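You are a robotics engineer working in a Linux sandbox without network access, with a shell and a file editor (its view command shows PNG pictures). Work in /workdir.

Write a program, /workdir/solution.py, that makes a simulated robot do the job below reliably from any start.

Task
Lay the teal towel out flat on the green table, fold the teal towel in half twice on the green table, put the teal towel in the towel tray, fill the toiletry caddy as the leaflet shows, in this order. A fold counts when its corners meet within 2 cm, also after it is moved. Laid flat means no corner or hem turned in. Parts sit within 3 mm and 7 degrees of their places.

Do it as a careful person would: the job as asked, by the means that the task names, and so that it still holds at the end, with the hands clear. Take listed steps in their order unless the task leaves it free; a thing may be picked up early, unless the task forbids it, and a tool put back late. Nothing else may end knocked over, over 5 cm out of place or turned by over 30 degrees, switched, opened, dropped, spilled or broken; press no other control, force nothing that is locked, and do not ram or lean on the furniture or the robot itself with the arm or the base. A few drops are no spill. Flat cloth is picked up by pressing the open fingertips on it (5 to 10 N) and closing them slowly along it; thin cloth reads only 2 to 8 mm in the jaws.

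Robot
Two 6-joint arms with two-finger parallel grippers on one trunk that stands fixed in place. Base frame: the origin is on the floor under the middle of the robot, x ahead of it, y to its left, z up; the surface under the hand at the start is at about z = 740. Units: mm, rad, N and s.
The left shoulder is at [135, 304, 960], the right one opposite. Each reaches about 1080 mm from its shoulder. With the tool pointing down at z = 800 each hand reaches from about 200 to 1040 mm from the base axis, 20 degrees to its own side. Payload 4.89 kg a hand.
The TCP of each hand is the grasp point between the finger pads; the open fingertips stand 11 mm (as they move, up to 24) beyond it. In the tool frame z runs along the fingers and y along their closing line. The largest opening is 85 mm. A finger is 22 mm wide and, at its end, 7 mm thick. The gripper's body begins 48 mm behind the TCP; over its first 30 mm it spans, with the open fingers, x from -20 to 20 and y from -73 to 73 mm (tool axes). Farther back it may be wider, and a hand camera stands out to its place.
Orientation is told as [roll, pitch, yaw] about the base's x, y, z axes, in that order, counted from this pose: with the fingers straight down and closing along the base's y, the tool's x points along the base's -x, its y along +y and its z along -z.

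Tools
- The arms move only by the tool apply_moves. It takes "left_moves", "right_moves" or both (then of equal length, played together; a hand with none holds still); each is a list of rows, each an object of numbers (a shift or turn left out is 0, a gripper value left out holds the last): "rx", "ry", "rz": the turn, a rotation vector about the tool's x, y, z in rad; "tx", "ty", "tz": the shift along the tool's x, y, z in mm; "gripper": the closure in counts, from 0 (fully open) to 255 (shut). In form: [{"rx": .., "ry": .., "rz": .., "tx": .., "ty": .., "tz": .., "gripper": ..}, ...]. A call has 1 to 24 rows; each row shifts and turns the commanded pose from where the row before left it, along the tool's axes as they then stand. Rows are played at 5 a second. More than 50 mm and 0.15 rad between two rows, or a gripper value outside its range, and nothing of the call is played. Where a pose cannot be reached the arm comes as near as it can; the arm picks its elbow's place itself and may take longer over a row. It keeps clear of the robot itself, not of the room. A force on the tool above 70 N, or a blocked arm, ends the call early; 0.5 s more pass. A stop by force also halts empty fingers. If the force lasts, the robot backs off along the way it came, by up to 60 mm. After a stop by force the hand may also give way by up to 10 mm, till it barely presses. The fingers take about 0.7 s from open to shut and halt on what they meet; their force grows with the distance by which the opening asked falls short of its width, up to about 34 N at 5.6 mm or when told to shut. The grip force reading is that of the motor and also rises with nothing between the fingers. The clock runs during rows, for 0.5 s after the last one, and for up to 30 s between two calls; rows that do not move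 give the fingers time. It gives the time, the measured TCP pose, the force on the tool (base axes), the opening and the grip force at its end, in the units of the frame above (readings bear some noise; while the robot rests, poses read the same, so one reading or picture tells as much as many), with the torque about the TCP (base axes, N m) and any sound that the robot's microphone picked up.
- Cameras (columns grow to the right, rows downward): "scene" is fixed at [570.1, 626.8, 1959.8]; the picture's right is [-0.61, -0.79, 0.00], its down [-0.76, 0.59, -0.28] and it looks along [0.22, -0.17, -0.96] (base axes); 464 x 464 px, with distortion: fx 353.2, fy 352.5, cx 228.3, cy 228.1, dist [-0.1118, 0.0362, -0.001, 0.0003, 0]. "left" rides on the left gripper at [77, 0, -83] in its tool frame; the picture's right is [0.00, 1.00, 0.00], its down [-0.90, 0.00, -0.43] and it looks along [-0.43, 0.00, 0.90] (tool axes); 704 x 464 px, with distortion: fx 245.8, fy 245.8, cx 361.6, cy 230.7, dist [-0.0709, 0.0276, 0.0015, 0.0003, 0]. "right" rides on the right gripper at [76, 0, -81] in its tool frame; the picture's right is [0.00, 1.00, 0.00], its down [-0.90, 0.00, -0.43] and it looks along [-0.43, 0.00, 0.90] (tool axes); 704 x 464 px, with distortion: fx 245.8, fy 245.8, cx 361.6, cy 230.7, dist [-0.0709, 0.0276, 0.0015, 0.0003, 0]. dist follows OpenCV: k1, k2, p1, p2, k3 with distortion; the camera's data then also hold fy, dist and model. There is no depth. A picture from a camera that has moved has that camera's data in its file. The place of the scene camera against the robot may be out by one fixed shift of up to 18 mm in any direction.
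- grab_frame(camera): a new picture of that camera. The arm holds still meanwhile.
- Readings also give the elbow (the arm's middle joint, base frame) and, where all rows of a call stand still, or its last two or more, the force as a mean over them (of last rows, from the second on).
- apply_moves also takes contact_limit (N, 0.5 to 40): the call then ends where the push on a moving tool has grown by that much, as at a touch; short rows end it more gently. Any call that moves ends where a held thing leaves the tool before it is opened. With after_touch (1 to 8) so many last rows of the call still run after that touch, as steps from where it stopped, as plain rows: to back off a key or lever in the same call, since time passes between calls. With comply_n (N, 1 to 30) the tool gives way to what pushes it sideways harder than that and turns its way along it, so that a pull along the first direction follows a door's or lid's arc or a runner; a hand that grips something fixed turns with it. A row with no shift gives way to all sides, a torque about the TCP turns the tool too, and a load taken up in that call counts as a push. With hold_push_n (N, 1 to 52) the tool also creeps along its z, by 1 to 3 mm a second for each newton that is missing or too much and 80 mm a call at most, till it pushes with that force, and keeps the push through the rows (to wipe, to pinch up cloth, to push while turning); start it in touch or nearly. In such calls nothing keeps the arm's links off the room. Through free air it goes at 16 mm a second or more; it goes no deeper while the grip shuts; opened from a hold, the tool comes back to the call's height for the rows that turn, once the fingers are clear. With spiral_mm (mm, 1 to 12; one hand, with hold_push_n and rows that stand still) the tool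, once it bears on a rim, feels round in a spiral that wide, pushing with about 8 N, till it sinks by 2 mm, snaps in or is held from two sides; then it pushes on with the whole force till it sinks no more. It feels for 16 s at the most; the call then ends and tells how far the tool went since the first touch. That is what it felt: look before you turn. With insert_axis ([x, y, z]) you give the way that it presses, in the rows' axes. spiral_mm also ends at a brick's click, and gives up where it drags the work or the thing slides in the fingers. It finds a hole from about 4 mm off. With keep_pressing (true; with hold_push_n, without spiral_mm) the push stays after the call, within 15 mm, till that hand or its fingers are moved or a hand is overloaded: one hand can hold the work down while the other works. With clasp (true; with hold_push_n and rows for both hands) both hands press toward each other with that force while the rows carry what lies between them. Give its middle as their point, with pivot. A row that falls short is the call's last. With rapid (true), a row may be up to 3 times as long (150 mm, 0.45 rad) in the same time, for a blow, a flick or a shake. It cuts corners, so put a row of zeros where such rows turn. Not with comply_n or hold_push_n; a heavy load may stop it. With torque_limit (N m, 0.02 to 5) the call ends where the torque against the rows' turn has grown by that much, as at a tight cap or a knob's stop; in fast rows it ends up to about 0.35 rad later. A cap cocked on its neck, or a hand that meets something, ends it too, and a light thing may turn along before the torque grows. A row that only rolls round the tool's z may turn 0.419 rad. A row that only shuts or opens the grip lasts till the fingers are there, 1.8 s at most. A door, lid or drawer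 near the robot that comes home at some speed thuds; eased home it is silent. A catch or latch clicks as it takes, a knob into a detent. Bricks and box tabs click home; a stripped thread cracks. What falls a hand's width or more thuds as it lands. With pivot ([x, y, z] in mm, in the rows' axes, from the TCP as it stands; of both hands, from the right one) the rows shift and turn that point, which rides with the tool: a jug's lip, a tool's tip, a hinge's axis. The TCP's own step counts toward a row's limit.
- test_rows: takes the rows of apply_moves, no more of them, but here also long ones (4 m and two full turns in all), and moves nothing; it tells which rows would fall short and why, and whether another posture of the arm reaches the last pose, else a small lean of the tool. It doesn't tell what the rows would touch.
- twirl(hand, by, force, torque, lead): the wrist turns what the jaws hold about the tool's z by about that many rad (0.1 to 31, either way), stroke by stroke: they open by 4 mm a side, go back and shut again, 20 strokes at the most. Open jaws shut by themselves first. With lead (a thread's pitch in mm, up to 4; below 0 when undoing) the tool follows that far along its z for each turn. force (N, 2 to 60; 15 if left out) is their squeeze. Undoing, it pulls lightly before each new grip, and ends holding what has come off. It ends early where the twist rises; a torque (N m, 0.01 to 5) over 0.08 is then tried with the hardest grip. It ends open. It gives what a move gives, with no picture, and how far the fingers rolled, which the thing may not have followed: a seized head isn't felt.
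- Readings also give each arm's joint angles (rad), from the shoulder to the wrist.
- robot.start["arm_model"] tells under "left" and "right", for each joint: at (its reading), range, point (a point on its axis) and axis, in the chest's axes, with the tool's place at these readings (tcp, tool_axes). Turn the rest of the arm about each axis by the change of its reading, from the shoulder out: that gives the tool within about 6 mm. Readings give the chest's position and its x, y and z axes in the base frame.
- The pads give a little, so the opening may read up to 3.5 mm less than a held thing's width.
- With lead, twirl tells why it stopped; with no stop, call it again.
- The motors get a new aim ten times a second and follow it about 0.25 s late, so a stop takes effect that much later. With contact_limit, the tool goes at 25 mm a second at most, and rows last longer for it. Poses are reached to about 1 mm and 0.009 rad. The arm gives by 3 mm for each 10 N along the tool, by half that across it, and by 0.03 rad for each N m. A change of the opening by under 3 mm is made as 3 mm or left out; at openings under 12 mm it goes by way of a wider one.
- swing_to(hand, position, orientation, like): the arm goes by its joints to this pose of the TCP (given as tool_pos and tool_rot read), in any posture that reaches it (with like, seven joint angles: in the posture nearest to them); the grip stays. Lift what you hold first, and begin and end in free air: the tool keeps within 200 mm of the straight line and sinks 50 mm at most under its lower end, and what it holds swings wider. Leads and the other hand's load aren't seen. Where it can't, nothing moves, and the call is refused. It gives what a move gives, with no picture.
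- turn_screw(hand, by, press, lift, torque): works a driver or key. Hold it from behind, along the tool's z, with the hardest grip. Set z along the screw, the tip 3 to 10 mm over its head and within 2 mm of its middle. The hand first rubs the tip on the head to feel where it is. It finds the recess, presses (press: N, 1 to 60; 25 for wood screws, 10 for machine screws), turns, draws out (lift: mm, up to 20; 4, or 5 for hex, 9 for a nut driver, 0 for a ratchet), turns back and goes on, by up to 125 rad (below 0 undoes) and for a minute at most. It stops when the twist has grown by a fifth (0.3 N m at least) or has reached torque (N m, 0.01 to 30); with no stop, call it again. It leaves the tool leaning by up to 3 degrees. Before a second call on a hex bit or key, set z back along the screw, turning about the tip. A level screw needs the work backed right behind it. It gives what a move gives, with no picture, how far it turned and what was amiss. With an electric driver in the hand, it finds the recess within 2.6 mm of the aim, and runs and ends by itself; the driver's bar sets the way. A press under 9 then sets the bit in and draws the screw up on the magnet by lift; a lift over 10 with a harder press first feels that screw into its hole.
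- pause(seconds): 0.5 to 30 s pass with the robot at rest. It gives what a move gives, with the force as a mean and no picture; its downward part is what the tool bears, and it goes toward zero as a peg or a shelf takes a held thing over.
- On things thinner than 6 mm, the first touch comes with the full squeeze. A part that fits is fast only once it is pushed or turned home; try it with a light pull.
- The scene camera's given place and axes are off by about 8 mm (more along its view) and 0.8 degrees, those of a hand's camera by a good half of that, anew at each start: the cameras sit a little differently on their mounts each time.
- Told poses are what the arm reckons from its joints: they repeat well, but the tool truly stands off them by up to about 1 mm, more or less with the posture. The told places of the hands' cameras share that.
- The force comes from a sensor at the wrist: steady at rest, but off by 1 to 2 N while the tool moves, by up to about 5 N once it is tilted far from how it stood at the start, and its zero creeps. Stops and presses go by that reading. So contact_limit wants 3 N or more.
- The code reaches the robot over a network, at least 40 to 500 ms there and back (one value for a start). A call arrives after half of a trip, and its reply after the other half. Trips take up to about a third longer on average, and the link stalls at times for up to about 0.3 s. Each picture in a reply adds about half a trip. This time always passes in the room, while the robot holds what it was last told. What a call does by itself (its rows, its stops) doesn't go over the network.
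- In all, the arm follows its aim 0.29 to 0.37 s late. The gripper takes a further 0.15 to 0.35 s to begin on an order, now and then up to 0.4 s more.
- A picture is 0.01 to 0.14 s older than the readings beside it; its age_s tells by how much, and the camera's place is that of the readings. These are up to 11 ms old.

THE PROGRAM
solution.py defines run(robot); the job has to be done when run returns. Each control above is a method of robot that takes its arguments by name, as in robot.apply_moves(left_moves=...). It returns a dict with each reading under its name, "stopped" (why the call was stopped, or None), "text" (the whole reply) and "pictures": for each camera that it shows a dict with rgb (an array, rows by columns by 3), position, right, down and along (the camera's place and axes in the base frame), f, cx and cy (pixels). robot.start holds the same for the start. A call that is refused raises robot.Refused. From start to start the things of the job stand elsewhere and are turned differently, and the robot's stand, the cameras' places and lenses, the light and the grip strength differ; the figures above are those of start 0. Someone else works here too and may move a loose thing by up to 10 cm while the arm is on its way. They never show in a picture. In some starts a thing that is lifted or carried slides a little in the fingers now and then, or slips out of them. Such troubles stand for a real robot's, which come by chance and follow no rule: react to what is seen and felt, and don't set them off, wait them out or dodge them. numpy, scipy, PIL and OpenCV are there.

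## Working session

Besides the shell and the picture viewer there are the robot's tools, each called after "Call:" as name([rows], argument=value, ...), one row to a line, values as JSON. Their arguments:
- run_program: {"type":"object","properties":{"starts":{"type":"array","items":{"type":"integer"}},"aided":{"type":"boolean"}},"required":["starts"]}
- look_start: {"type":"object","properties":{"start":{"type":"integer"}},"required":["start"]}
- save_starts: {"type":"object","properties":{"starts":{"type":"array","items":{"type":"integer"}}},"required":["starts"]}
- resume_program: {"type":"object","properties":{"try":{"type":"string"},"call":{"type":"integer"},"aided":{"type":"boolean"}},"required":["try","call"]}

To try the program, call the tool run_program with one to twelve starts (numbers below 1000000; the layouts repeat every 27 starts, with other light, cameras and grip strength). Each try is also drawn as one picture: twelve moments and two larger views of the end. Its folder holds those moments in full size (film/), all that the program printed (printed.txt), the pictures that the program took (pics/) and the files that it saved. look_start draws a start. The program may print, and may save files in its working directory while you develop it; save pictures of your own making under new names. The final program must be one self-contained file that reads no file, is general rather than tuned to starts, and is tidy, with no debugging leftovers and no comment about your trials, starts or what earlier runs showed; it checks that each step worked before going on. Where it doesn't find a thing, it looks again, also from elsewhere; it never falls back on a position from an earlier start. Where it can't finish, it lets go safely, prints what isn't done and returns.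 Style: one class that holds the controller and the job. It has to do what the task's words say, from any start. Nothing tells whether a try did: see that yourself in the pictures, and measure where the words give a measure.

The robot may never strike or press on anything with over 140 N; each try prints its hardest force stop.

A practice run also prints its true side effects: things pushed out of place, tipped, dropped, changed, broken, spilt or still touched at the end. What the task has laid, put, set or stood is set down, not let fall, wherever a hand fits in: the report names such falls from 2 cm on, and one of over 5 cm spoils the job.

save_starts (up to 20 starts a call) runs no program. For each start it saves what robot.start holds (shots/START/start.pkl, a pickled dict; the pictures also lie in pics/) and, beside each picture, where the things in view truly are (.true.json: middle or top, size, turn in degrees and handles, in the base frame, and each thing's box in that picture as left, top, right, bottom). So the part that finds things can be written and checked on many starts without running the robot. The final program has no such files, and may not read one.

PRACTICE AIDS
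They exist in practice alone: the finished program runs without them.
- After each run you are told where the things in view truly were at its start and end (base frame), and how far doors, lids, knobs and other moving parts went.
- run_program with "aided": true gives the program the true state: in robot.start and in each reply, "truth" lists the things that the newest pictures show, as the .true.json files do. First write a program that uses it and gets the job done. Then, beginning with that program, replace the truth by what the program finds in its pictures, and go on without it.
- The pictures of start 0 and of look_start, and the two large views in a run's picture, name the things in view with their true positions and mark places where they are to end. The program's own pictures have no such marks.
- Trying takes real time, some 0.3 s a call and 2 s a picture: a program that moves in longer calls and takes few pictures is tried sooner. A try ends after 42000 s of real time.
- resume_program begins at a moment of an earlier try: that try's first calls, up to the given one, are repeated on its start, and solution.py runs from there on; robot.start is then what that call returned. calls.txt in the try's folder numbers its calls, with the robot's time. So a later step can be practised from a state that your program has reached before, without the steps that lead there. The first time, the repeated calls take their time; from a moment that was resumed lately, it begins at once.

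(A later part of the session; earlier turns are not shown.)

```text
truly, at the start (base frame, mm): teal towel middle [887.0, 242.0, 764.0], its own corners [[1000.0, 244.0, 743.0], [863.0, 189.0, 742.0], [845.0, 120.0, 749.0], [907.0, 394.0, 746.0]], 26% lying open; green table top [1029.0, 103.0, 740.0], turned -135.0 degrees; towel tray inside top [1095.0, 444.0, 746.0], turned -165.0 degrees; toiletry caddy middle [727.0, -62.0, 759.0], turned -135.0 degrees; shampoo bottle middle [658.0, 7.0, 787.0], turned -121.0 degrees; conditioner bottle middle [612.0, -31.0, 787.0], turned -45.0 degrees; shower gel bottle middle [531.0, -77.0, 755.0], turned 135.0 degrees; body lotion bottle middle [544.0, 9.0, 787.0], turned -135.0 degrees; soap dish middle [655.0, 121.0, 759.0], turned -135.0 degrees; lavender soap middle [591.0, 157.0, 758.0], turned -45.0 degrees; cotton bud pot middle [594.0, 41.0, 774.0], turned -24.0 degrees; pot lid middle [533.0, 129.0, 757.0], turned -48.0 degrees; lip balm tin middle [484.0, 61.0, 760.0], turned -81.0 degrees; toiletries board middle [651.0, 14.0, 744.0], turned -135.0 degrees
truly, at the end (base frame, mm): teal towel middle [1075.0, 468.0, 757.0], its own corners [[967.0, 528.0, 757.0], [971.0, 530.0, 751.0], [979.0, 537.0, 772.0], [966.0, 530.0, 764.0]], 27% lying open; green table top [1029.0, 103.0, 740.0], turned -135.0 degrees; towel tray inside top [1095.0, 444.0, 746.0], turned -165.0 degrees; toiletry caddy middle [727.0, -62.0, 759.0], turned -135.0 degrees; shampoo bottle middle [658.0, 7.0, 787.0], turned -121.0 degrees; conditioner bottle middle [612.0, -31.0, 787.0], turned -45.0 degrees; shower gel bottle middle [531.0, -77.0, 755.0], turned 135.0 degrees; body lotion bottle middle [544.0, 9.0, 787.0], turned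 -135.0 degrees; soap dish middle [655.0, 121.0, 759.0], turned -135.0 degrees; lavender soap middle [591.0, 157.0, 758.0], turned -45.0 degrees; cotton bud pot middle [594.0, 41.0, 774.0], turned -24.0 degrees; pot lid middle [533.0, 129.0, 757.0], turned -48.0 degrees; lip balm tin middle [484.0, 61.0, 760.0], turned -81.0 degrees; towel tray middle [1095.0, 444.0, 754.0], turned -165.0 degrees; toiletries board middle [651.0, 14.0, 744.0], turned -135.0 degrees
RESULT flat t239
RESULT fold1 True box(212,306) t287 top-bottom [[6.0, -13.0], [4.0, -4.0]]
RESULT fold2 False box(154,227) t369 max 38 (-16,-18,2) (-33,-20,6) (-21,-21,16)
RESULT gap seen 28 true 38
RESULT flat t548
RESULT fold1 True box(210,304) t591 top-bottom [[11.0, -2.0], [6.0, 1.0]]
RESULT fold2 True box(150,207) t676 max 12 (-1,-4,6) (-4,-7,12) (-1,4,20)
RESULT gap seen 18 true 17
RESULT lifted D148 max 12 (1,-6,4) (6,2,9) (0,-8,9)
RESULT fold2T True box(149,206) t773 max 15 (-4,-1,6) (-4,-4,13) (11,1,21)
Traceback (most recent call last):
  File "solution.py", line 1719, in run
    k.do_towel(); print('RESULT towel done t%d'%k.robot.time)
    ~~~~~~~~~~^^
  File "solution.py", line 1180, in do_towel
    if folds and not self.is_folded(shape, folds, slack + 10 * stowed):
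                     ~~~~~~~~~~~~~~^^^^^^^^^^^^^^^^^^^^^^^^^^^^^^^^^^^
  File "solution.py", line 1683, in is_folded
    for i,w in enumerate((-.3,.25,.8,1.35,1.9)): s.look_from(np.r_[C-90*unit(w),80],np.r_[C,15],i==0)
                                                 ~~~~~~~~~~~^^^^^^^^^^^^^^^^^^^^^^^^^^^^^^^^^^^^^^^^^
  File "solution.py", line 1693, in look_from
    v=super().look_from(*a)
  File "solution.py", line 669, in look_from
    position += next((rise for rise in range(0, 110, 5) if self.fits((position + rise * UP, axes))), 110) * UP
                ~~~~^^^^^^^^^^^^^^^^^^^^^^^^^^^^^^^^^^^^^^^^^^^^^^^^^^^^^^^^^^^^^^^^^^^^^^^^^^^^^^^^^^^^^
  File "solution.py", line 669, in <genexpr>
    position += next((rise for rise in range(0, 110, 5) if self.fits((position + rise * UP, axes))), 110) * UP
                                                           ~~~~~~~~~^^^^^^^^^^^^^^^^^^^^^^^^^^^^^^
  File "solution.py", line 706, in fits
    return (self.room(points[exposed]).min() > margin
            ~~~~~~~~~~~~~~~~~~~~~~~~~~~~~~^^
ValueError: zero-size array to reduction operation minimum which has no identity

start 7: the program ran to its end; ended at 769 s after 308 calls; force stops 0; side effects: none; picture: runs/048_start7/film.png
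truly, at the start (base frame, mm): teal towel middle [816.0, 455.0, 764.0], its own corners [[929.0, 456.0, 743.0], [792.0, 402.0, 742.0], [774.0, 332.0, 749.0], [836.0, 606.0, 746.0]], 26% lying open; green table top [958.0, 315.0, 740.0], turned -135.0 degrees; towel tray inside top [1061.0, 731.0, 746.0], turned -135.0 degrees; toiletry caddy middle [651.0, 149.0, 759.0], turned -133.0 degrees; shampoo bottle middle [625.0, 282.0, 787.0], turned -133.0 degrees; conditioner bottle middle [494.0, 172.0, 787.0], turned -76.0 degrees; shower gel bottle middle [563.0, 243.0, 787.0], turned -153.0 degrees; body lotion bottle middle [466.0, 215.0, 787.0], turned -133.0 degrees; soap dish middle [574.0, 330.0, 759.0], turned -133.0 degrees; lavender soap middle [523.0, 378.0, 758.0], turned -133.0 degrees; cotton bud pot middle [520.0, 272.0, 774.0], turned -133.0 degrees; pot lid middle [455.0, 313.0, 757.0], turned -53.0 degrees; lip balm tin middle [415.0, 263.0, 760.0], turned -133.0 degrees; toiletries board middle [572.0, 223.0, 744.0], turned -133.0 degrees
truly, at the end (base frame, mm): teal towel middle [805.0, 394.0, 743.0], its own corners [[561.0, 413.0, 743.0], [861.0, 148.0, 743.0], [1051.0, 359.0, 744.0], [749.0, 644.0, 743.0]], 96% lying open; green table top [958.0, 315.0, 740.0], turned -135.0 degrees; towel tray inside top [1061.0, 731.0, 746.0], turned -135.0 degrees; toiletry caddy middle [651.0, 149.0, 759.0], turned -133.0 degrees; shampoo bottle middle [625.0, 282.0, 787.0], turned -133.0 degrees; conditioner bottle middle [494.0, 172.0, 787.0], turned -76.0 degrees; shower gel bottle middle [563.0, 243.0, 787.0], turned -153.0 degrees; body lotion bottle middle [466.0, 215.0, 787.0], turned -133.0 degrees; soap dish middle [574.0, 330.0, 759.0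], turned -133.0 degrees; lavender soap middle [523.0, 378.0, 758.0], turned -133.0 degrees; cotton bud pot middle [520.0, 272.0, 774.0], turned -133.0 degrees; pot lid middle [455.0, 313.0, 757.0], turned -53.0 degrees; lip balm tin middle [415.0, 263.0, 760.0], turned -133.0 degrees
RESULT flat t243
RESULT fold1 True box(208,307) t292 top-bottom [[8.0, -3.0], [-5.0, 4.0]]
RESULT fold2 True box(152,211) t374 max 18 (-1,-18,2) (-2,-16,12) (-7,-16,20)
RESULT gap seen 19 true 20
FAILED time

start 9: the program crashed; ended at 471 s after 195 calls; force stops 0; side effects: none; picture: runs/048_start9/film.png
truly, at the start (base frame, mm): teal towel middle [851.0, 349.0, 764.0], its own corners [[964.0, 350.0, 743.0], [827.0, 296.0, 742.0], [810.0, 226.0, 749.0], [872.0, 500.0, 746.0]], 26% lying open; green table top [993.0, 209.0, 740.0], turned -135.0 degrees; towel tray inside top [1063.0, 575.0, 746.0], turned -137.0 degrees; toiletry caddy middle [670.0, -3.0, 759.0], turned 135.0 degrees; shampoo bottle middle [670.0, 178.0, 787.0], turned -135.0 degrees; conditioner bottle middle [430.0, 167.0, 787.0], turned -70.0 degrees; shower gel bottle middle [614.0, 122.0, 787.0], turned -135.0 degrees; body lotion bottle middle [518.0, 103.0, 787.0], turned -35.0 degrees; soap dish middle [620.0, 227.0, 759.0], turned -135.0 degrees; lavender soap middle [571.0, 277.0, 758.0], turned -135.0 degrees; cotton bud pot middle [564.0, 171.0, 774.0], turned -135.0 degrees; pot lid middle [506.0, 235.0, 757.0], turned 156.0 degrees; lip balm tin middle [465.0, 124.0, 760.0], turned 33.0 degrees; toiletries board middle [615.0, 120.0, 744.0], turned -135.0 degrees
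truly, at the end (base frame, mm): teal towel middle [1034.0, 585.0, 757.0], its own corners [[919.0, 600.0, 770.0], [904.0, 589.0, 758.0], [907.0, 590.0, 752.0], [921.0, 583.0, 749.0]], 27% lying open; green table top [993.0, 209.0, 740.0], turned -135.0 degrees; towel tray inside top [1063.0, 575.0, 746.0], turned -137.0 degrees; toiletry caddy middle [670.0, -3.0, 759.0], turned 135.0 degrees; shampoo bottle middle [670.0, 178.0, 787.0], turned -135.0 degrees; conditioner bottle middle [430.0, 167.0, 787.0], turned -70.0 degrees; shower gel bottle middle [614.0, 122.0, 787.0], turned -135.0 degrees; body lotion bottle middle [518.0, 103.0, 787.0], turned -35.0 degrees; soap dish middle [620.0, 227.0, 759.0], turned -135.0 degrees; lavender soap middle [571.0, 277.0, 758.0], turned -135.0 degrees; cotton bud pot middle [564.0, 171.0, 774.0], turned -135.0 degrees; pot lid middle [506.0, 235.0, 757.0], turned 156.0 degrees; lip balm tin middle [465.0, 124.0, 760.0], turned 33.0 degrees; towel tray middle [1063.0, 575.0, 754.0], turned -137.0 degrees; toiletries board middle [615.0, 120.0, 744.0], turned -135.0 degrees
RESULT flat t217
RESULT fold1 True box(208,305) t270 top-bottom [[8.0, 6.0], [4.0, 2.0]]
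RESULT fold2 True box(151,214) t359 max 17 (13,-1,5) (9,-11,10) (6,6,22)
RESULT gap seen 17 true 18
RESULT lifted D148 max 20 (16,-5,7) (14,1,12) (15,-13,14)
RESULT fold2T True box(150,209) t470 max 19 (-5,-15,3) (-8,-16,9) (11,-13,21)
Traceback (most recent call last):
  File "solution.py", line 1719, in run
    k.do_towel(); print('RESULT towel done t%d'%k.robot.time)
    ~~~~~~~~~~^^
  File "solution.py", line 1180, in do_towel
    if folds and not self.is_folded(shape, folds, slack + 10 * stowed):
                     ~~~~~~~~~~~~~~^^^^^^^^^^^^^^^^^^^^^^^^^^^^^^^^^^^
  File "solution.py", line 1683, in is_folded
    for i,w in enumerate((-.3,.25,.8,1.35,1.9)): s.look_from(np.r_[C-90*unit(w),80],np.r_[C,15],i==0)
                                                 ~~~~~~~~~~~^^^^^^^^^^^^^^^^^^^^^^^^^^^^^^^^^^^^^^^^^
  File "solution.py", line 1693, in look_from
    v=super().look_from(*a)
  File "solution.py", line 669, in look_from
    position += next((rise for rise in range(0, 110, 5) if self.fits((position + rise * UP, axes))), 110) * UP
                ~~~~^^^^^^^^^^^^^^^^^^^^^^^^^^^^^^^^^^^^^^^^^^^^^^^^^^^^^^^^^^^^^^^^^^^^^^^^^^^^^^^^^^^^^
  File "solution.py", line 669, in <genexpr>
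    position += next((rise for rise in range(0, 110, 5) if self.fits((position + rise * UP, axes))), 110) * UP
                                                           ~~~~~~~~~^^^^^^^^^^^^^^^^^^^^^^^^^^^^^^
  File "solution.py", line 706, in fits
    return (self.room(points[exposed]).min() > margin
            ~~~~~~~~~~~~~~~~~~~~~~~~~~~~~~^^
ValueError: zero-size array to reduction operation minimum which has no identity

start 10: the program ran to its end; ended at 872 s after 321 calls; force stops 0; side effects: none; picture: runs/048_start10/film.png
truly, at the start (base frame, mm): teal towel middle [887.0, 242.0, 764.0], its own corners [[1000.0, 244.0, 743.0], [863.0, 189.0, 742.0], [845.0, 120.0, 749.0], [907.0, 394.0, 746.0]], 26% lying open; green table top [1029.0, 103.0, 740.0], turned -135.0 degrees; towel tray inside top [1077.0, 473.0, 746.0], turned -145.0 degrees; toiletry caddy middle [730.0, -61.0, 759.0], turned -134.0 degrees; shampoo bottle middle [706.0, 73.0, 787.0], turned -134.0 degrees; conditioner bottle middle [598.0, -13.0, 787.0], turned 146.0 degrees; shower gel bottle middle [666.0, 35.0, 787.0], turned -106.0 degrees; body lotion bottle middle [523.0, 8.0, 787.0], turned -13.0 degrees; soap dish middle [656.0, 122.0, 759.0], turned -134.0 degrees; lavender soap middle [606.0, 170.0, 758.0], turned -134.0 degrees; cotton bud pot middle [601.0, 65.0, 774.0], turned -134.0 degrees; pot lid middle [551.0, 114.0, 757.0], turned -134.0 degrees; lip balm tin middle [496.0, 57.0, 760.0], turned -134.0 degrees; toiletries board middle [652.0, 15.0, 744.0], turned -134.0 degrees
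truly, at the end (base frame, mm): teal towel middle [886.0, 205.0, 746.0], its own corners [[828.0, 353.0, 743.0], [961.0, -29.0, 747.0], [1116.0, 165.0, 749.0], [801.0, 432.0, 748.0]], 69% lying open; green table top [1029.0, 103.0, 740.0], turned -135.0 degrees; towel tray inside top [1077.0, 473.0, 746.0], turned -145.0 degrees; toiletry caddy middle [730.0, -61.0, 759.0], turned -134.0 degrees; shampoo bottle middle [706.0, 73.0, 787.0], turned -134.0 degrees; conditioner bottle middle [598.0, -13.0, 787.0], turned 146.0 degrees; shower gel bottle middle [666.0, 35.0, 787.0], turned -106.0 degrees; body lotion bottle middle [523.0, 8.0, 787.0], turned -13.0 degrees; soap dish middle [656.0, 122.0, 759.0], turned -134.0 degrees; lavender soap middle [606.0, 170.0, 758.0], turned -134.0 degrees; cotton bud pot middle [601.0, 65.0, 774.0], turned -134.0 degrees; pot lid middle [551.0, 114.0, 757.0], turned -134.0 degrees; lip balm tin middle [496.0, 57.0, 760.0], turned -134.0 degrees
Trying again: the towel slipped from the fingers.
RESULT flat t419
RESULT fold1 True box(208,305) t470 top-bottom [[-2.0, 4.0], [-6.0, 4.0]]
RESULT fold2 False box(157,216) t558 max 39 (-11,-24,0) (-12,-23,6) (-26,-29,9)
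RESULT gap seen 34 true 39
FAILED time

start 11: the program ran to its end; ended at 941 s after 350 calls; force stops 0; side effects: none; picture: runs/048_start11/film.png
truly, at the start (base frame, mm): teal towel middle [816.0, 455.0, 764.0], its own corners [[929.0, 457.0, 743.0], [792.0, 402.0, 742.0], [774.0, 332.0, 749.0], [836.0, 606.0, 746.0]], 26% lying open; green table top [958.0, 315.0, 740.0], turned -135.0 degrees; towel tray inside top [1066.0, 690.0, 746.0], turned -113.0 degrees; toiletry caddy middle [639.0, 138.0, 759.0], turned -140.0 degrees; shampoo bottle middle [618.0, 246.0, 787.0], turned 109.0 degrees; conditioner bottle middle [508.0, 173.0, 787.0], turned -140.0 degrees; shower gel bottle middle [569.0, 223.0, 787.0], turned -140.0 degrees; body lotion bottle middle [467.0, 261.0, 787.0], turned 103.0 degrees; soap dish middle [585.0, 327.0, 759.0], turned -140.0 degrees; lavender soap middle [523.0, 391.0, 758.0], turned -1.0 degrees; cotton bud pot middle [524.0, 277.0, 774.0], turned -140.0 degrees; pot lid middle [479.0, 331.0, 757.0], turned -140.0 degrees; lip balm tin middle [421.0, 295.0, 760.0], turned -13.0 degrees; toiletries board middle [570.0, 221.0, 744.0], turned -140.0 degrees
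truly, at the end (base frame, mm): teal towel middle [865.0, 406.0, 756.0], its own corners [[767.0, 479.0, 743.0], [762.0, 329.0, 745.0], [797.0, 223.0, 744.0], [820.0, 360.0, 753.0]], 32% lying open; green table top [958.0, 315.0, 740.0], turned -135.0 degrees; towel tray inside top [1066.0, 690.0, 746.0], turned -113.0 degrees; toiletry caddy middle [639.0, 138.0, 759.0], turned -140.0 degrees; shampoo bottle middle [618.0, 246.0, 787.0], turned 109.0 degrees; conditioner bottle middle [508.0, 173.0, 787.0], turned -140.0 degrees; shower gel bottle middle [569.0, 223.0, 787.0], turned -140.0 degrees; body lotion bottle middle [467.0, 261.0, 787.0], turned 103.0 degrees; soap dish middle [585.0, 327.0, 759.0], turned -140.0 degrees; lavender soap middle [523.0, 391.0, 758.0], turned -1.0 degrees; cotton bud pot middle [524.0, 277.0, 774.0], turned -140.0 degrees; pot lid middle [479.0, 331.0, 757.0], turned -140.0 degrees; lip balm tin middle [421.0, 295.0, 760.0], turned -13.0 degrees
RESULT flat t253
RESULT fold1 True box(211,308) t308 top-bottom [[-4.0, -1.0], [-7.0, -6.0]]
RESULT fold2 True box(150,211) t403 max 22 (-2,-22,0) (4,-16,9) (-6,-19,16)
RESULT gap seen 21 true 23
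RESULT flat t653
RESULT fold1 True box(208,309) t711 top-bottom [[2.0, 1.0], [-1.0, 8.0]]
RESULT fold2 False box(150,220) t796 max 25 (8,-15,2) (22,-12,8) (7,-10,20)
RESULT gap seen 15 true 26
FAILED time

start 14: the program ran to its end; ended at 821 s after 306 calls; force stops 0; side effects: none; picture: runs/048_start14/film.png
truly, at the start (base frame, mm): teal towel middle [816.0, 455.0, 764.0], its own corners [[929.0, 456.0, 743.0], [792.0, 402.0, 742.0], [774.0, 332.0, 749.0], [836.0, 606.0, 746.0]], 26% lying open; green table top [958.0, 315.0, 740.0], turned -135.0 degrees; towel tray inside top [1094.0, 678.0, 746.0], turned -142.0 degrees; toiletry caddy middle [656.0, 150.0, 759.0], turned -135.0 degrees; shampoo bottle middle [619.0, 284.0, 787.0], turned 6.0 degrees; conditioner bottle middle [535.0, 172.0, 787.0], turned -98.0 degrees; shower gel bottle middle [578.0, 228.0, 787.0], turned -135.0 degrees; body lotion bottle middle [465.0, 209.0, 787.0], turned 49.0 degrees; soap dish middle [585.0, 333.0, 759.0], turned -135.0 degrees; lavender soap middle [535.0, 383.0, 758.0], turned -135.0 degrees; cotton bud pot middle [529.0, 277.0, 774.0], turned -135.0 degrees; pot lid middle [455.0, 327.0, 757.0], turned -113.0 degrees; lip balm tin middle [424.0, 271.0, 760.0], turned -135.0 degrees; toiletries board middle [580.0, 226.0, 744.0], turned -135.0 degrees
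truly, at the end (base frame, mm): teal towel middle [896.0, 415.0, 751.0], its own corners [[797.0, 231.0, 770.0], [893.0, 616.0, 743.0], [894.0, 581.0, 743.0], [870.0, 189.0, 746.0]], 41% lying open; green table top [958.0, 315.0, 740.0], turned -135.0 degrees; towel tray inside top [1094.0, 678.0, 746.0], turned -142.0 degrees; toiletry caddy middle [656.0, 150.0, 759.0], turned -135.0 degrees; shampoo bottle middle [619.0, 284.0, 787.0], turned 6.0 degrees; conditioner bottle middle [535.0, 172.0, 787.0], turned -98.0 degrees; shower gel bottle middle [578.0, 228.0, 787.0], turned -135.0 degrees; body lotion bottle middle [465.0, 209.0, 787.0], turned 49.0 degrees; soap dish middle [585.0, 333.0, 759.0], turned -135.0 degrees; lavender soap middle [535.0, 383.0, 758.0], turned -135.0 degrees; cotton bud pot middle [529.0, 277.0, 774.0], turned -135.0 degrees; pot lid middle [455.0, 327.0, 757.0], turned -113.0 degrees; lip balm tin middle [424.0, 271.0, 760.0], turned -135.0 degrees
Trying again: the towel slipped from the fingers.
RESULT flat t559
RESULT fold1 True box(210,306) t611 top-bottom [[-5.0, 1.0], [-8.0, -6.0]]
RESULT fold2 False box(157,220) t699 max 39 (14,25,0) (-5,2,5) (-11,-5,9)
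RESULT gap seen 39 true 39
FAILED time

start 16: the program crashed; ended at 463 s after 195 calls; force stops 0; side effects: none; picture: runs/048_start16/film.png
truly, at the start (base frame, mm): teal towel middle [887.0, 243.0, 764.0], its own corners [[1000.0, 244.0, 743.0], [863.0, 190.0, 742.0], [845.0, 120.0, 749.0], [907.0, 394.0, 746.0]], 26% lying open; green table top [1029.0, 103.0, 740.0], turned -135.0 degrees; towel tray inside top [1111.0, 481.0, 746.0], turned -115.0 degrees; toiletry caddy middle [679.0, -137.0, 759.0], turned -140.0 degrees; shampoo bottle middle [655.0, 110.0, 787.0], turned 79.0 degrees; conditioner bottle middle [623.0, -23.0, 787.0], turned -148.0 degrees; shower gel bottle middle [789.0, -22.0, 787.0], turned -44.0 degrees; body lotion bottle middle [518.0, -4.0, 787.0], turned -161.0 degrees; soap dish middle [600.0, 60.0, 759.0], turned 53.0 degrees; lavender soap middle [606.0, 171.0, 758.0], turned -135.0 degrees; cotton bud pot middle [729.0, 11.0, 774.0], turned 41.0 degrees; pot lid middle [535.0, 110.0, 757.0], turned -161.0 degrees; lip balm tin middle [494.0, 59.0, 760.0], turned -135.0 degrees; toiletries board middle [651.0, 14.0, 744.0], turned -135.0 degrees
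truly, at the end (base frame, mm): teal towel middle [1082.0, 474.0, 757.0], its own corners [[966.0, 455.0, 772.0], [959.0, 442.0, 761.0], [964.0, 439.0, 755.0], [964.0, 445.0, 750.0]], 27% lying open; green table top [1029.0, 103.0, 740.0], turned -135.0 degrees; towel tray inside top [1111.0, 481.0, 746.0], turned -115.0 degrees; toiletry caddy middle [679.0, -137.0, 759.0], turned -140.0 degrees; shampoo bottle middle [655.0, 110.0, 787.0], turned 79.0 degrees; conditioner bottle middle [623.0, -23.0, 787.0], turned -148.0 degrees; shower gel bottle middle [789.0, -22.0, 787.0], turned -44.0 degrees; body lotion bottle middle [518.0, -4.0, 787.0], turned -161.0 degrees; soap dish middle [600.0, 60.0, 759.0], turned 53.0 degrees; lavender soap middle [606.0, 171.0, 758.0], turned -135.0 degrees; cotton bud pot middle [729.0, 11.0, 774.0], turned 41.0 degrees; pot lid middle [535.0, 110.0, 757.0], turned -161.0 degrees; lip balm tin middle [494.0, 59.0, 760.0], turned -135.0 degrees; towel tray middle [1111.0, 481.0, 754.0], turned -115.0 degrees
RESULT flat t213
RESULT fold1 True box(209,303) t265 top-bottom [[9.0, 11.0], [4.0, -1.0]]
RESULT fold2 True box(154,208) t353 max 13 (-4,-6,5) (-2,-11,11) (-5,2,23)
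RESULT gap seen 18 true 17
RESULT lifted D148 max 13 (-1,-9,4) (4,-12,10) (4,-1,10)
RESULT fold2T True box(147,209) t462 max 16 (-4,4,5) (-6,-1,11) (8,-6,22)
Traceback (most recent call last):
  File "solution.py", line 1719, in run
    k.do_towel(); print('RESULT towel done t%d'%k.robot.time)
    ~~~~~~~~~~^^
  File "solution.py", line 1180, in do_towel
    if folds and not self.is_folded(shape, folds, slack + 10 * stowed):
                     ~~~~~~~~~~~~~~^^^^^^^^^^^^^^^^^^^^^^^^^^^^^^^^^^^
  File "solution.py", line 1683, in is_folded
    for i,w in enumerate((-.3,.25,.8,1.35,1.9)): s.look_from(np.r_[C-90*unit(w),80],np.r_[C,15],i==0)
                                                 ~~~~~~~~~~~^^^^^^^^^^^^^^^^^^^^^^^^^^^^^^^^^^^^^^^^^
  File "solution.py", line 1693, in look_from
    v=super().look_from(*a)
  File "solution.py", line 669, in look_from
    position += next((rise for rise in range(0, 110, 5) if self.fits((position + rise * UP, axes))), 110) * UP
                ~~~~^^^^^^^^^^^^^^^^^^^^^^^^^^^^^^^^^^^^^^^^^^^^^^^^^^^^^^^^^^^^^^^^^^^^^^^^^^^^^^^^^^^^^
  File "solution.py", line 669, in <genexpr>
    position += next((rise for rise in range(0, 110, 5) if self.fits((position + rise * UP, axes))), 110) * UP
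                                                           ~~~~~~~~~^^^^^^^^^^^^^^^^^^^^^^^^^^^^^^
  File "solution.py", line 706, in fits
    return (self.room(points[exposed]).min() > margin
            ~~~~~~~~~~~~~~~~~~~~~~~~~~~~~~^^
ValueError: zero-size array to reduction operation minimum which has no identity

start 21: the program crashed; ended at 998 s after 368 calls; force stops 0; side effects: none; picture: runs/048_start21/film.png
truly, at the start (base frame, mm): teal towel middle [851.0, 278.0, 764.0], its own corners [[964.0, 280.0, 743.0], [827.0, 225.0, 742.0], [810.0, 155.0, 749.0], [872.0, 429.0, 746.0]], 26% lying open; green table top [993.0, 138.0, 740.0], turned -135.0 degrees; towel tray inside top [1065.0, 460.0, 746.0], turned -164.0 degrees; toiletry caddy middle [692.0, -27.0, 759.0], turned -135.0 degrees; shampoo bottle middle [670.0, 107.0, 787.0], turned -135.0 degrees; conditioner bottle middle [556.0, 18.0, 787.0], turned -152.0 degrees; shower gel bottle middle [614.0, 51.0, 787.0], turned -135.0 degrees; body lotion bottle middle [477.0, 43.0, 787.0], turned -81.0 degrees; soap dish middle [620.0, 156.0, 759.0], turned -135.0 degrees; lavender soap middle [571.0, 206.0, 758.0], turned -135.0 degrees; cotton bud pot middle [564.0, 101.0, 774.0], turned -135.0 degrees; pot lid middle [498.0, 147.0, 757.0], turned 28.0 degrees; lip balm tin middle [431.0, 98.0, 760.0], turned -20.0 degrees; toiletries board middle [615.0, 50.0, 744.0], turned -135.0 degrees
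truly, at the end (base frame, mm): teal towel middle [1046.0, 485.0, 757.0], its own corners [[951.0, 552.0, 769.0], [935.0, 548.0, 758.0], [935.0, 547.0, 752.0], [944.0, 540.0, 749.0]], 27% lying open; green table top [993.0, 138.0, 740.0], turned -135.0 degrees; towel tray inside top [1065.0, 460.0, 746.0], turned -164.0 degrees; toiletry caddy middle [692.0, -27.0, 759.0], turned -135.0 degrees; shampoo bottle middle [670.0, 107.0, 787.0], turned -135.0 degrees; conditioner bottle middle [556.0, 18.0, 787.0], turned -152.0 degrees; shower gel bottle middle [614.0, 51.0, 787.0], turned -135.0 degrees; body lotion bottle middle [477.0, 43.0, 787.0], turned -81.0 degrees; soap dish middle [620.0, 156.0, 759.0], turned -135.0 degrees; lavender soap middle [571.0, 206.0, 758.0], turned -135.0 degrees; cotton bud pot middle [564.0, 101.0, 774.0], turned -135.0 degrees; pot lid middle [498.0, 147.0, 757.0], turned 28.0 degrees; lip balm tin middle [431.0, 98.0, 760.0], turned -20.0 degrees; towel tray middle [1065.0, 460.0, 754.0], turned -164.0 degrees; toiletries board middle [615.0, 50.0, 744.0], turned -135.0 degrees
RESULT flat t230
RESULT fold1 True box(206,305) t292 top-bottom [[-1.0, -4.0], [-9.0, 3.0]]
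RESULT fold2 False box(154,218) t386 max 34 (-13,-16,1) (-24,-24,6) (-19,-23,15)
RESULT gap seen 12 true 34
RESULT flat t718
RESULT fold1 True box(210,300) t779 top-bottom [[7.0, 1.0], [1.0, 10.0]]
RESULT fold2 True box(153,215) t877 max 14 (11,-7,1) (8,-12,9) (6,1,22)
RESULT gap seen 16 true 17
RESULT lifted D148 max 15 (11,-6,6) (10,1,11) (10,-11,13)
RESULT fold2T True box(148,211) t997 max 17 (-1,-11,3) (-1,-12,9) (13,-3,20)
Traceback (most recent call last):
  File "solution.py", line 1719, in run
    k.do_towel(); print('RESULT towel done t%d'%k.robot.time)
    ~~~~~~~~~~^^
  File "solution.py", line 1180, in do_towel
    if folds and not self.is_folded(shape, folds, slack + 10 * stowed):
                     ~~~~~~~~~~~~~~^^^^^^^^^^^^^^^^^^^^^^^^^^^^^^^^^^^
  File "solution.py", line 1683, in is_folded
    for i,w in enumerate((-.3,.25,.8,1.35,1.9)): s.look_from(np.r_[C-90*unit(w),80],np.r_[C,15],i==0)
                                                 ~~~~~~~~~~~^^^^^^^^^^^^^^^^^^^^^^^^^^^^^^^^^^^^^^^^^
  File "solution.py", line 1693, in look_from
    v=super().look_from(*a)
  File "solution.py", line 669, in look_from
    position += next((rise for rise in range(0, 110, 5) if self.fits((position + rise * UP, axes))), 110) * UP
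                ~~~~^^^^^^^^^^^^^^^^^^^^^^^^^^^^^^^^^^^^^^^^^^^^^^^^^^^^^^^^^^^^^^^^^^^^^^^^^^^^^^^^^^^^^
  File "solution.py", line 669, in <genexpr>
    position += next((rise for rise in range(0, 110, 5) if self.fits((position + rise * UP, axes))), 110) * UP
                                                           ~~~~~~~~~^^^^^^^^^^^^^^^^^^^^^^^^^^^^^^
  File "solution.py", line 706, in fits
    return (self.room(points[exposed]).min() > margin
            ~~~~~~~~~~~~~~~~~~~~~~~~~~~~~~^^
ValueError: zero-size array to reduction operation minimum which has no identity

start 22: the program ran to its end; ended at 800 s after 301 calls; force stops 0; side effects: none; picture: runs/048_start22/film.png
truly, at the start (base frame, mm): teal towel middle [816.0, 455.0, 764.0], its own corners [[929.0, 456.0, 743.0], [792.0, 402.0, 742.0], [774.0, 332.0, 749.0], [836.0, 606.0, 746.0]], 26% lying open; green table top [958.0, 315.0, 740.0], turned -135.0 degrees; towel tray inside top [1060.0, 661.0, 746.0], turned -118.0 degrees; toiletry caddy middle [714.0, 178.0, 759.0], turned 64.0 degrees; shampoo bottle middle [634.0, 284.0, 787.0], turned -135.0 degrees; conditioner bottle middle [543.0, 116.0, 787.0], turned -21.0 degrees; shower gel bottle middle [578.0, 228.0, 787.0], turned -135.0 degrees; body lotion bottle middle [491.0, 226.0, 787.0], turned -167.0 degrees; soap dish middle [585.0, 333.0, 759.0], turned -135.0 degrees; lavender soap middle [525.0, 383.0, 758.0], turned 160.0 degrees; cotton bud pot middle [529.0, 277.0, 774.0], turned -135.0 degrees; pot lid middle [479.0, 327.0, 757.0], turned -135.0 degrees; lip balm tin middle [454.0, 272.0, 760.0], turned -59.0 degrees; toiletries board middle [580.0, 226.0, 744.0], turned -135.0 degrees
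truly, at the end (base frame, mm): teal towel middle [821.0, 406.0, 743.0], its own corners [[1073.0, 401.0, 750.0], [738.0, 648.0, 743.0], [570.0, 400.0, 743.0], [908.0, 168.0, 743.0]], 98% lying open; green table top [958.0, 315.0, 740.0], turned -135.0 degrees; towel tray inside top [1060.0, 661.0, 746.0], turned -118.0 degrees; toiletry caddy middle [714.0, 178.0, 759.0], turned 64.0 degrees; shampoo bottle middle [634.0, 284.0, 787.0], turned -135.0 degrees; conditioner bottle middle [543.0, 116.0, 787.0], turned -21.0 degrees; shower gel bottle middle [578.0, 228.0, 787.0], turned -135.0 degrees; body lotion bottle middle [491.0, 226.0, 787.0], turned -167.0 degrees; soap dish middle [585.0, 333.0, 759.0], turned -135.0 degrees; lavender soap middle [525.0, 383.0, 758.0], turned 160.0 degrees; cotton bud pot middle [529.0, 277.0, 774.0], turned -135.0 degrees; pot lid middle [479.0, 327.0, 757.0], turned -135.0 degrees; lip balm tin middle [454.0, 272.0, 760.0], turned -59.0 degrees
RESULT flat t210
RESULT fold1 True box(208,307) t264 top-bottom [[0.0, 8.0], [-5.0, 6.0]]
RESULT fold2 True box(153,213) t348 max 22 (8,-18,0) (11,-19,6) (-5,-19,20)
RESULT gap seen 15 true 22
Trying again: the towel slipped from the fingers.
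FAILED time
```

```bash
cd /workdir; ls; ls src dev; wc -l src/*; ls runs | tail -15
```

```text
__pycache__
dev
pics
runs
shots
solution.py
src
src_027
src_029
src_030
src_031
src_032
src_035
src_042
src_045
start0
dev:
base.py
build.sh
cal021.pkl
drapep.py
e1.py
e10.py
e11.py
e12.py
e13.py
e14.py
e15.py
e16.py
e17.py
e18.py
e19.py
e2.py
e3.py
e4.py
e5.py
e6.py
e7.py
e8.py
e9.py
f1.py
f1b.py
f2.py
f3.py
fold1stat.py
foldstat.py
lab1.py
lab2.py
labels.py
lane.py
last.sh
lay.py
lay2.py
layouts.py
leaf.py
leaf2.py
lg.sh
map.py
mk.py
mkx.py
mock.py
mont.py
oo.py
ortho.py
pinchstat.py
pk.py
r1.py
r2.py
r3.py
r4.py
r5.py
r6.py
reachtab.py
replay.py
rx.py
sheet.py
stack.py
t1.py
tail1.py
tail2.py
tailp.py
tails.py
tailt.py
tailv.py
tray2.py
traytab.py
v1.py
v2.py
v3.py
v4.py
v5.py
vis.py
x1.py
x2.py
x3.py

src:
00_head.py
10_motion.py
20_see.py
30_towel.py
35_job.py
40_caddy.py
90_run.py
  362 src/00_head.py
   80 src/10_motion.py
  149 src/20_see.py
  571 src/30_towel.py
   48 src/35_job.py
  341 src/40_caddy.py
    4 src/90_run.py
 1555 total
045_start9
046_start14
047_start14
048_start0
048_start10
048_start11
048_start14
048_start16
048_start2
048_start21
048_start22
048_start4
048_start5
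048_start7
048_start9
```

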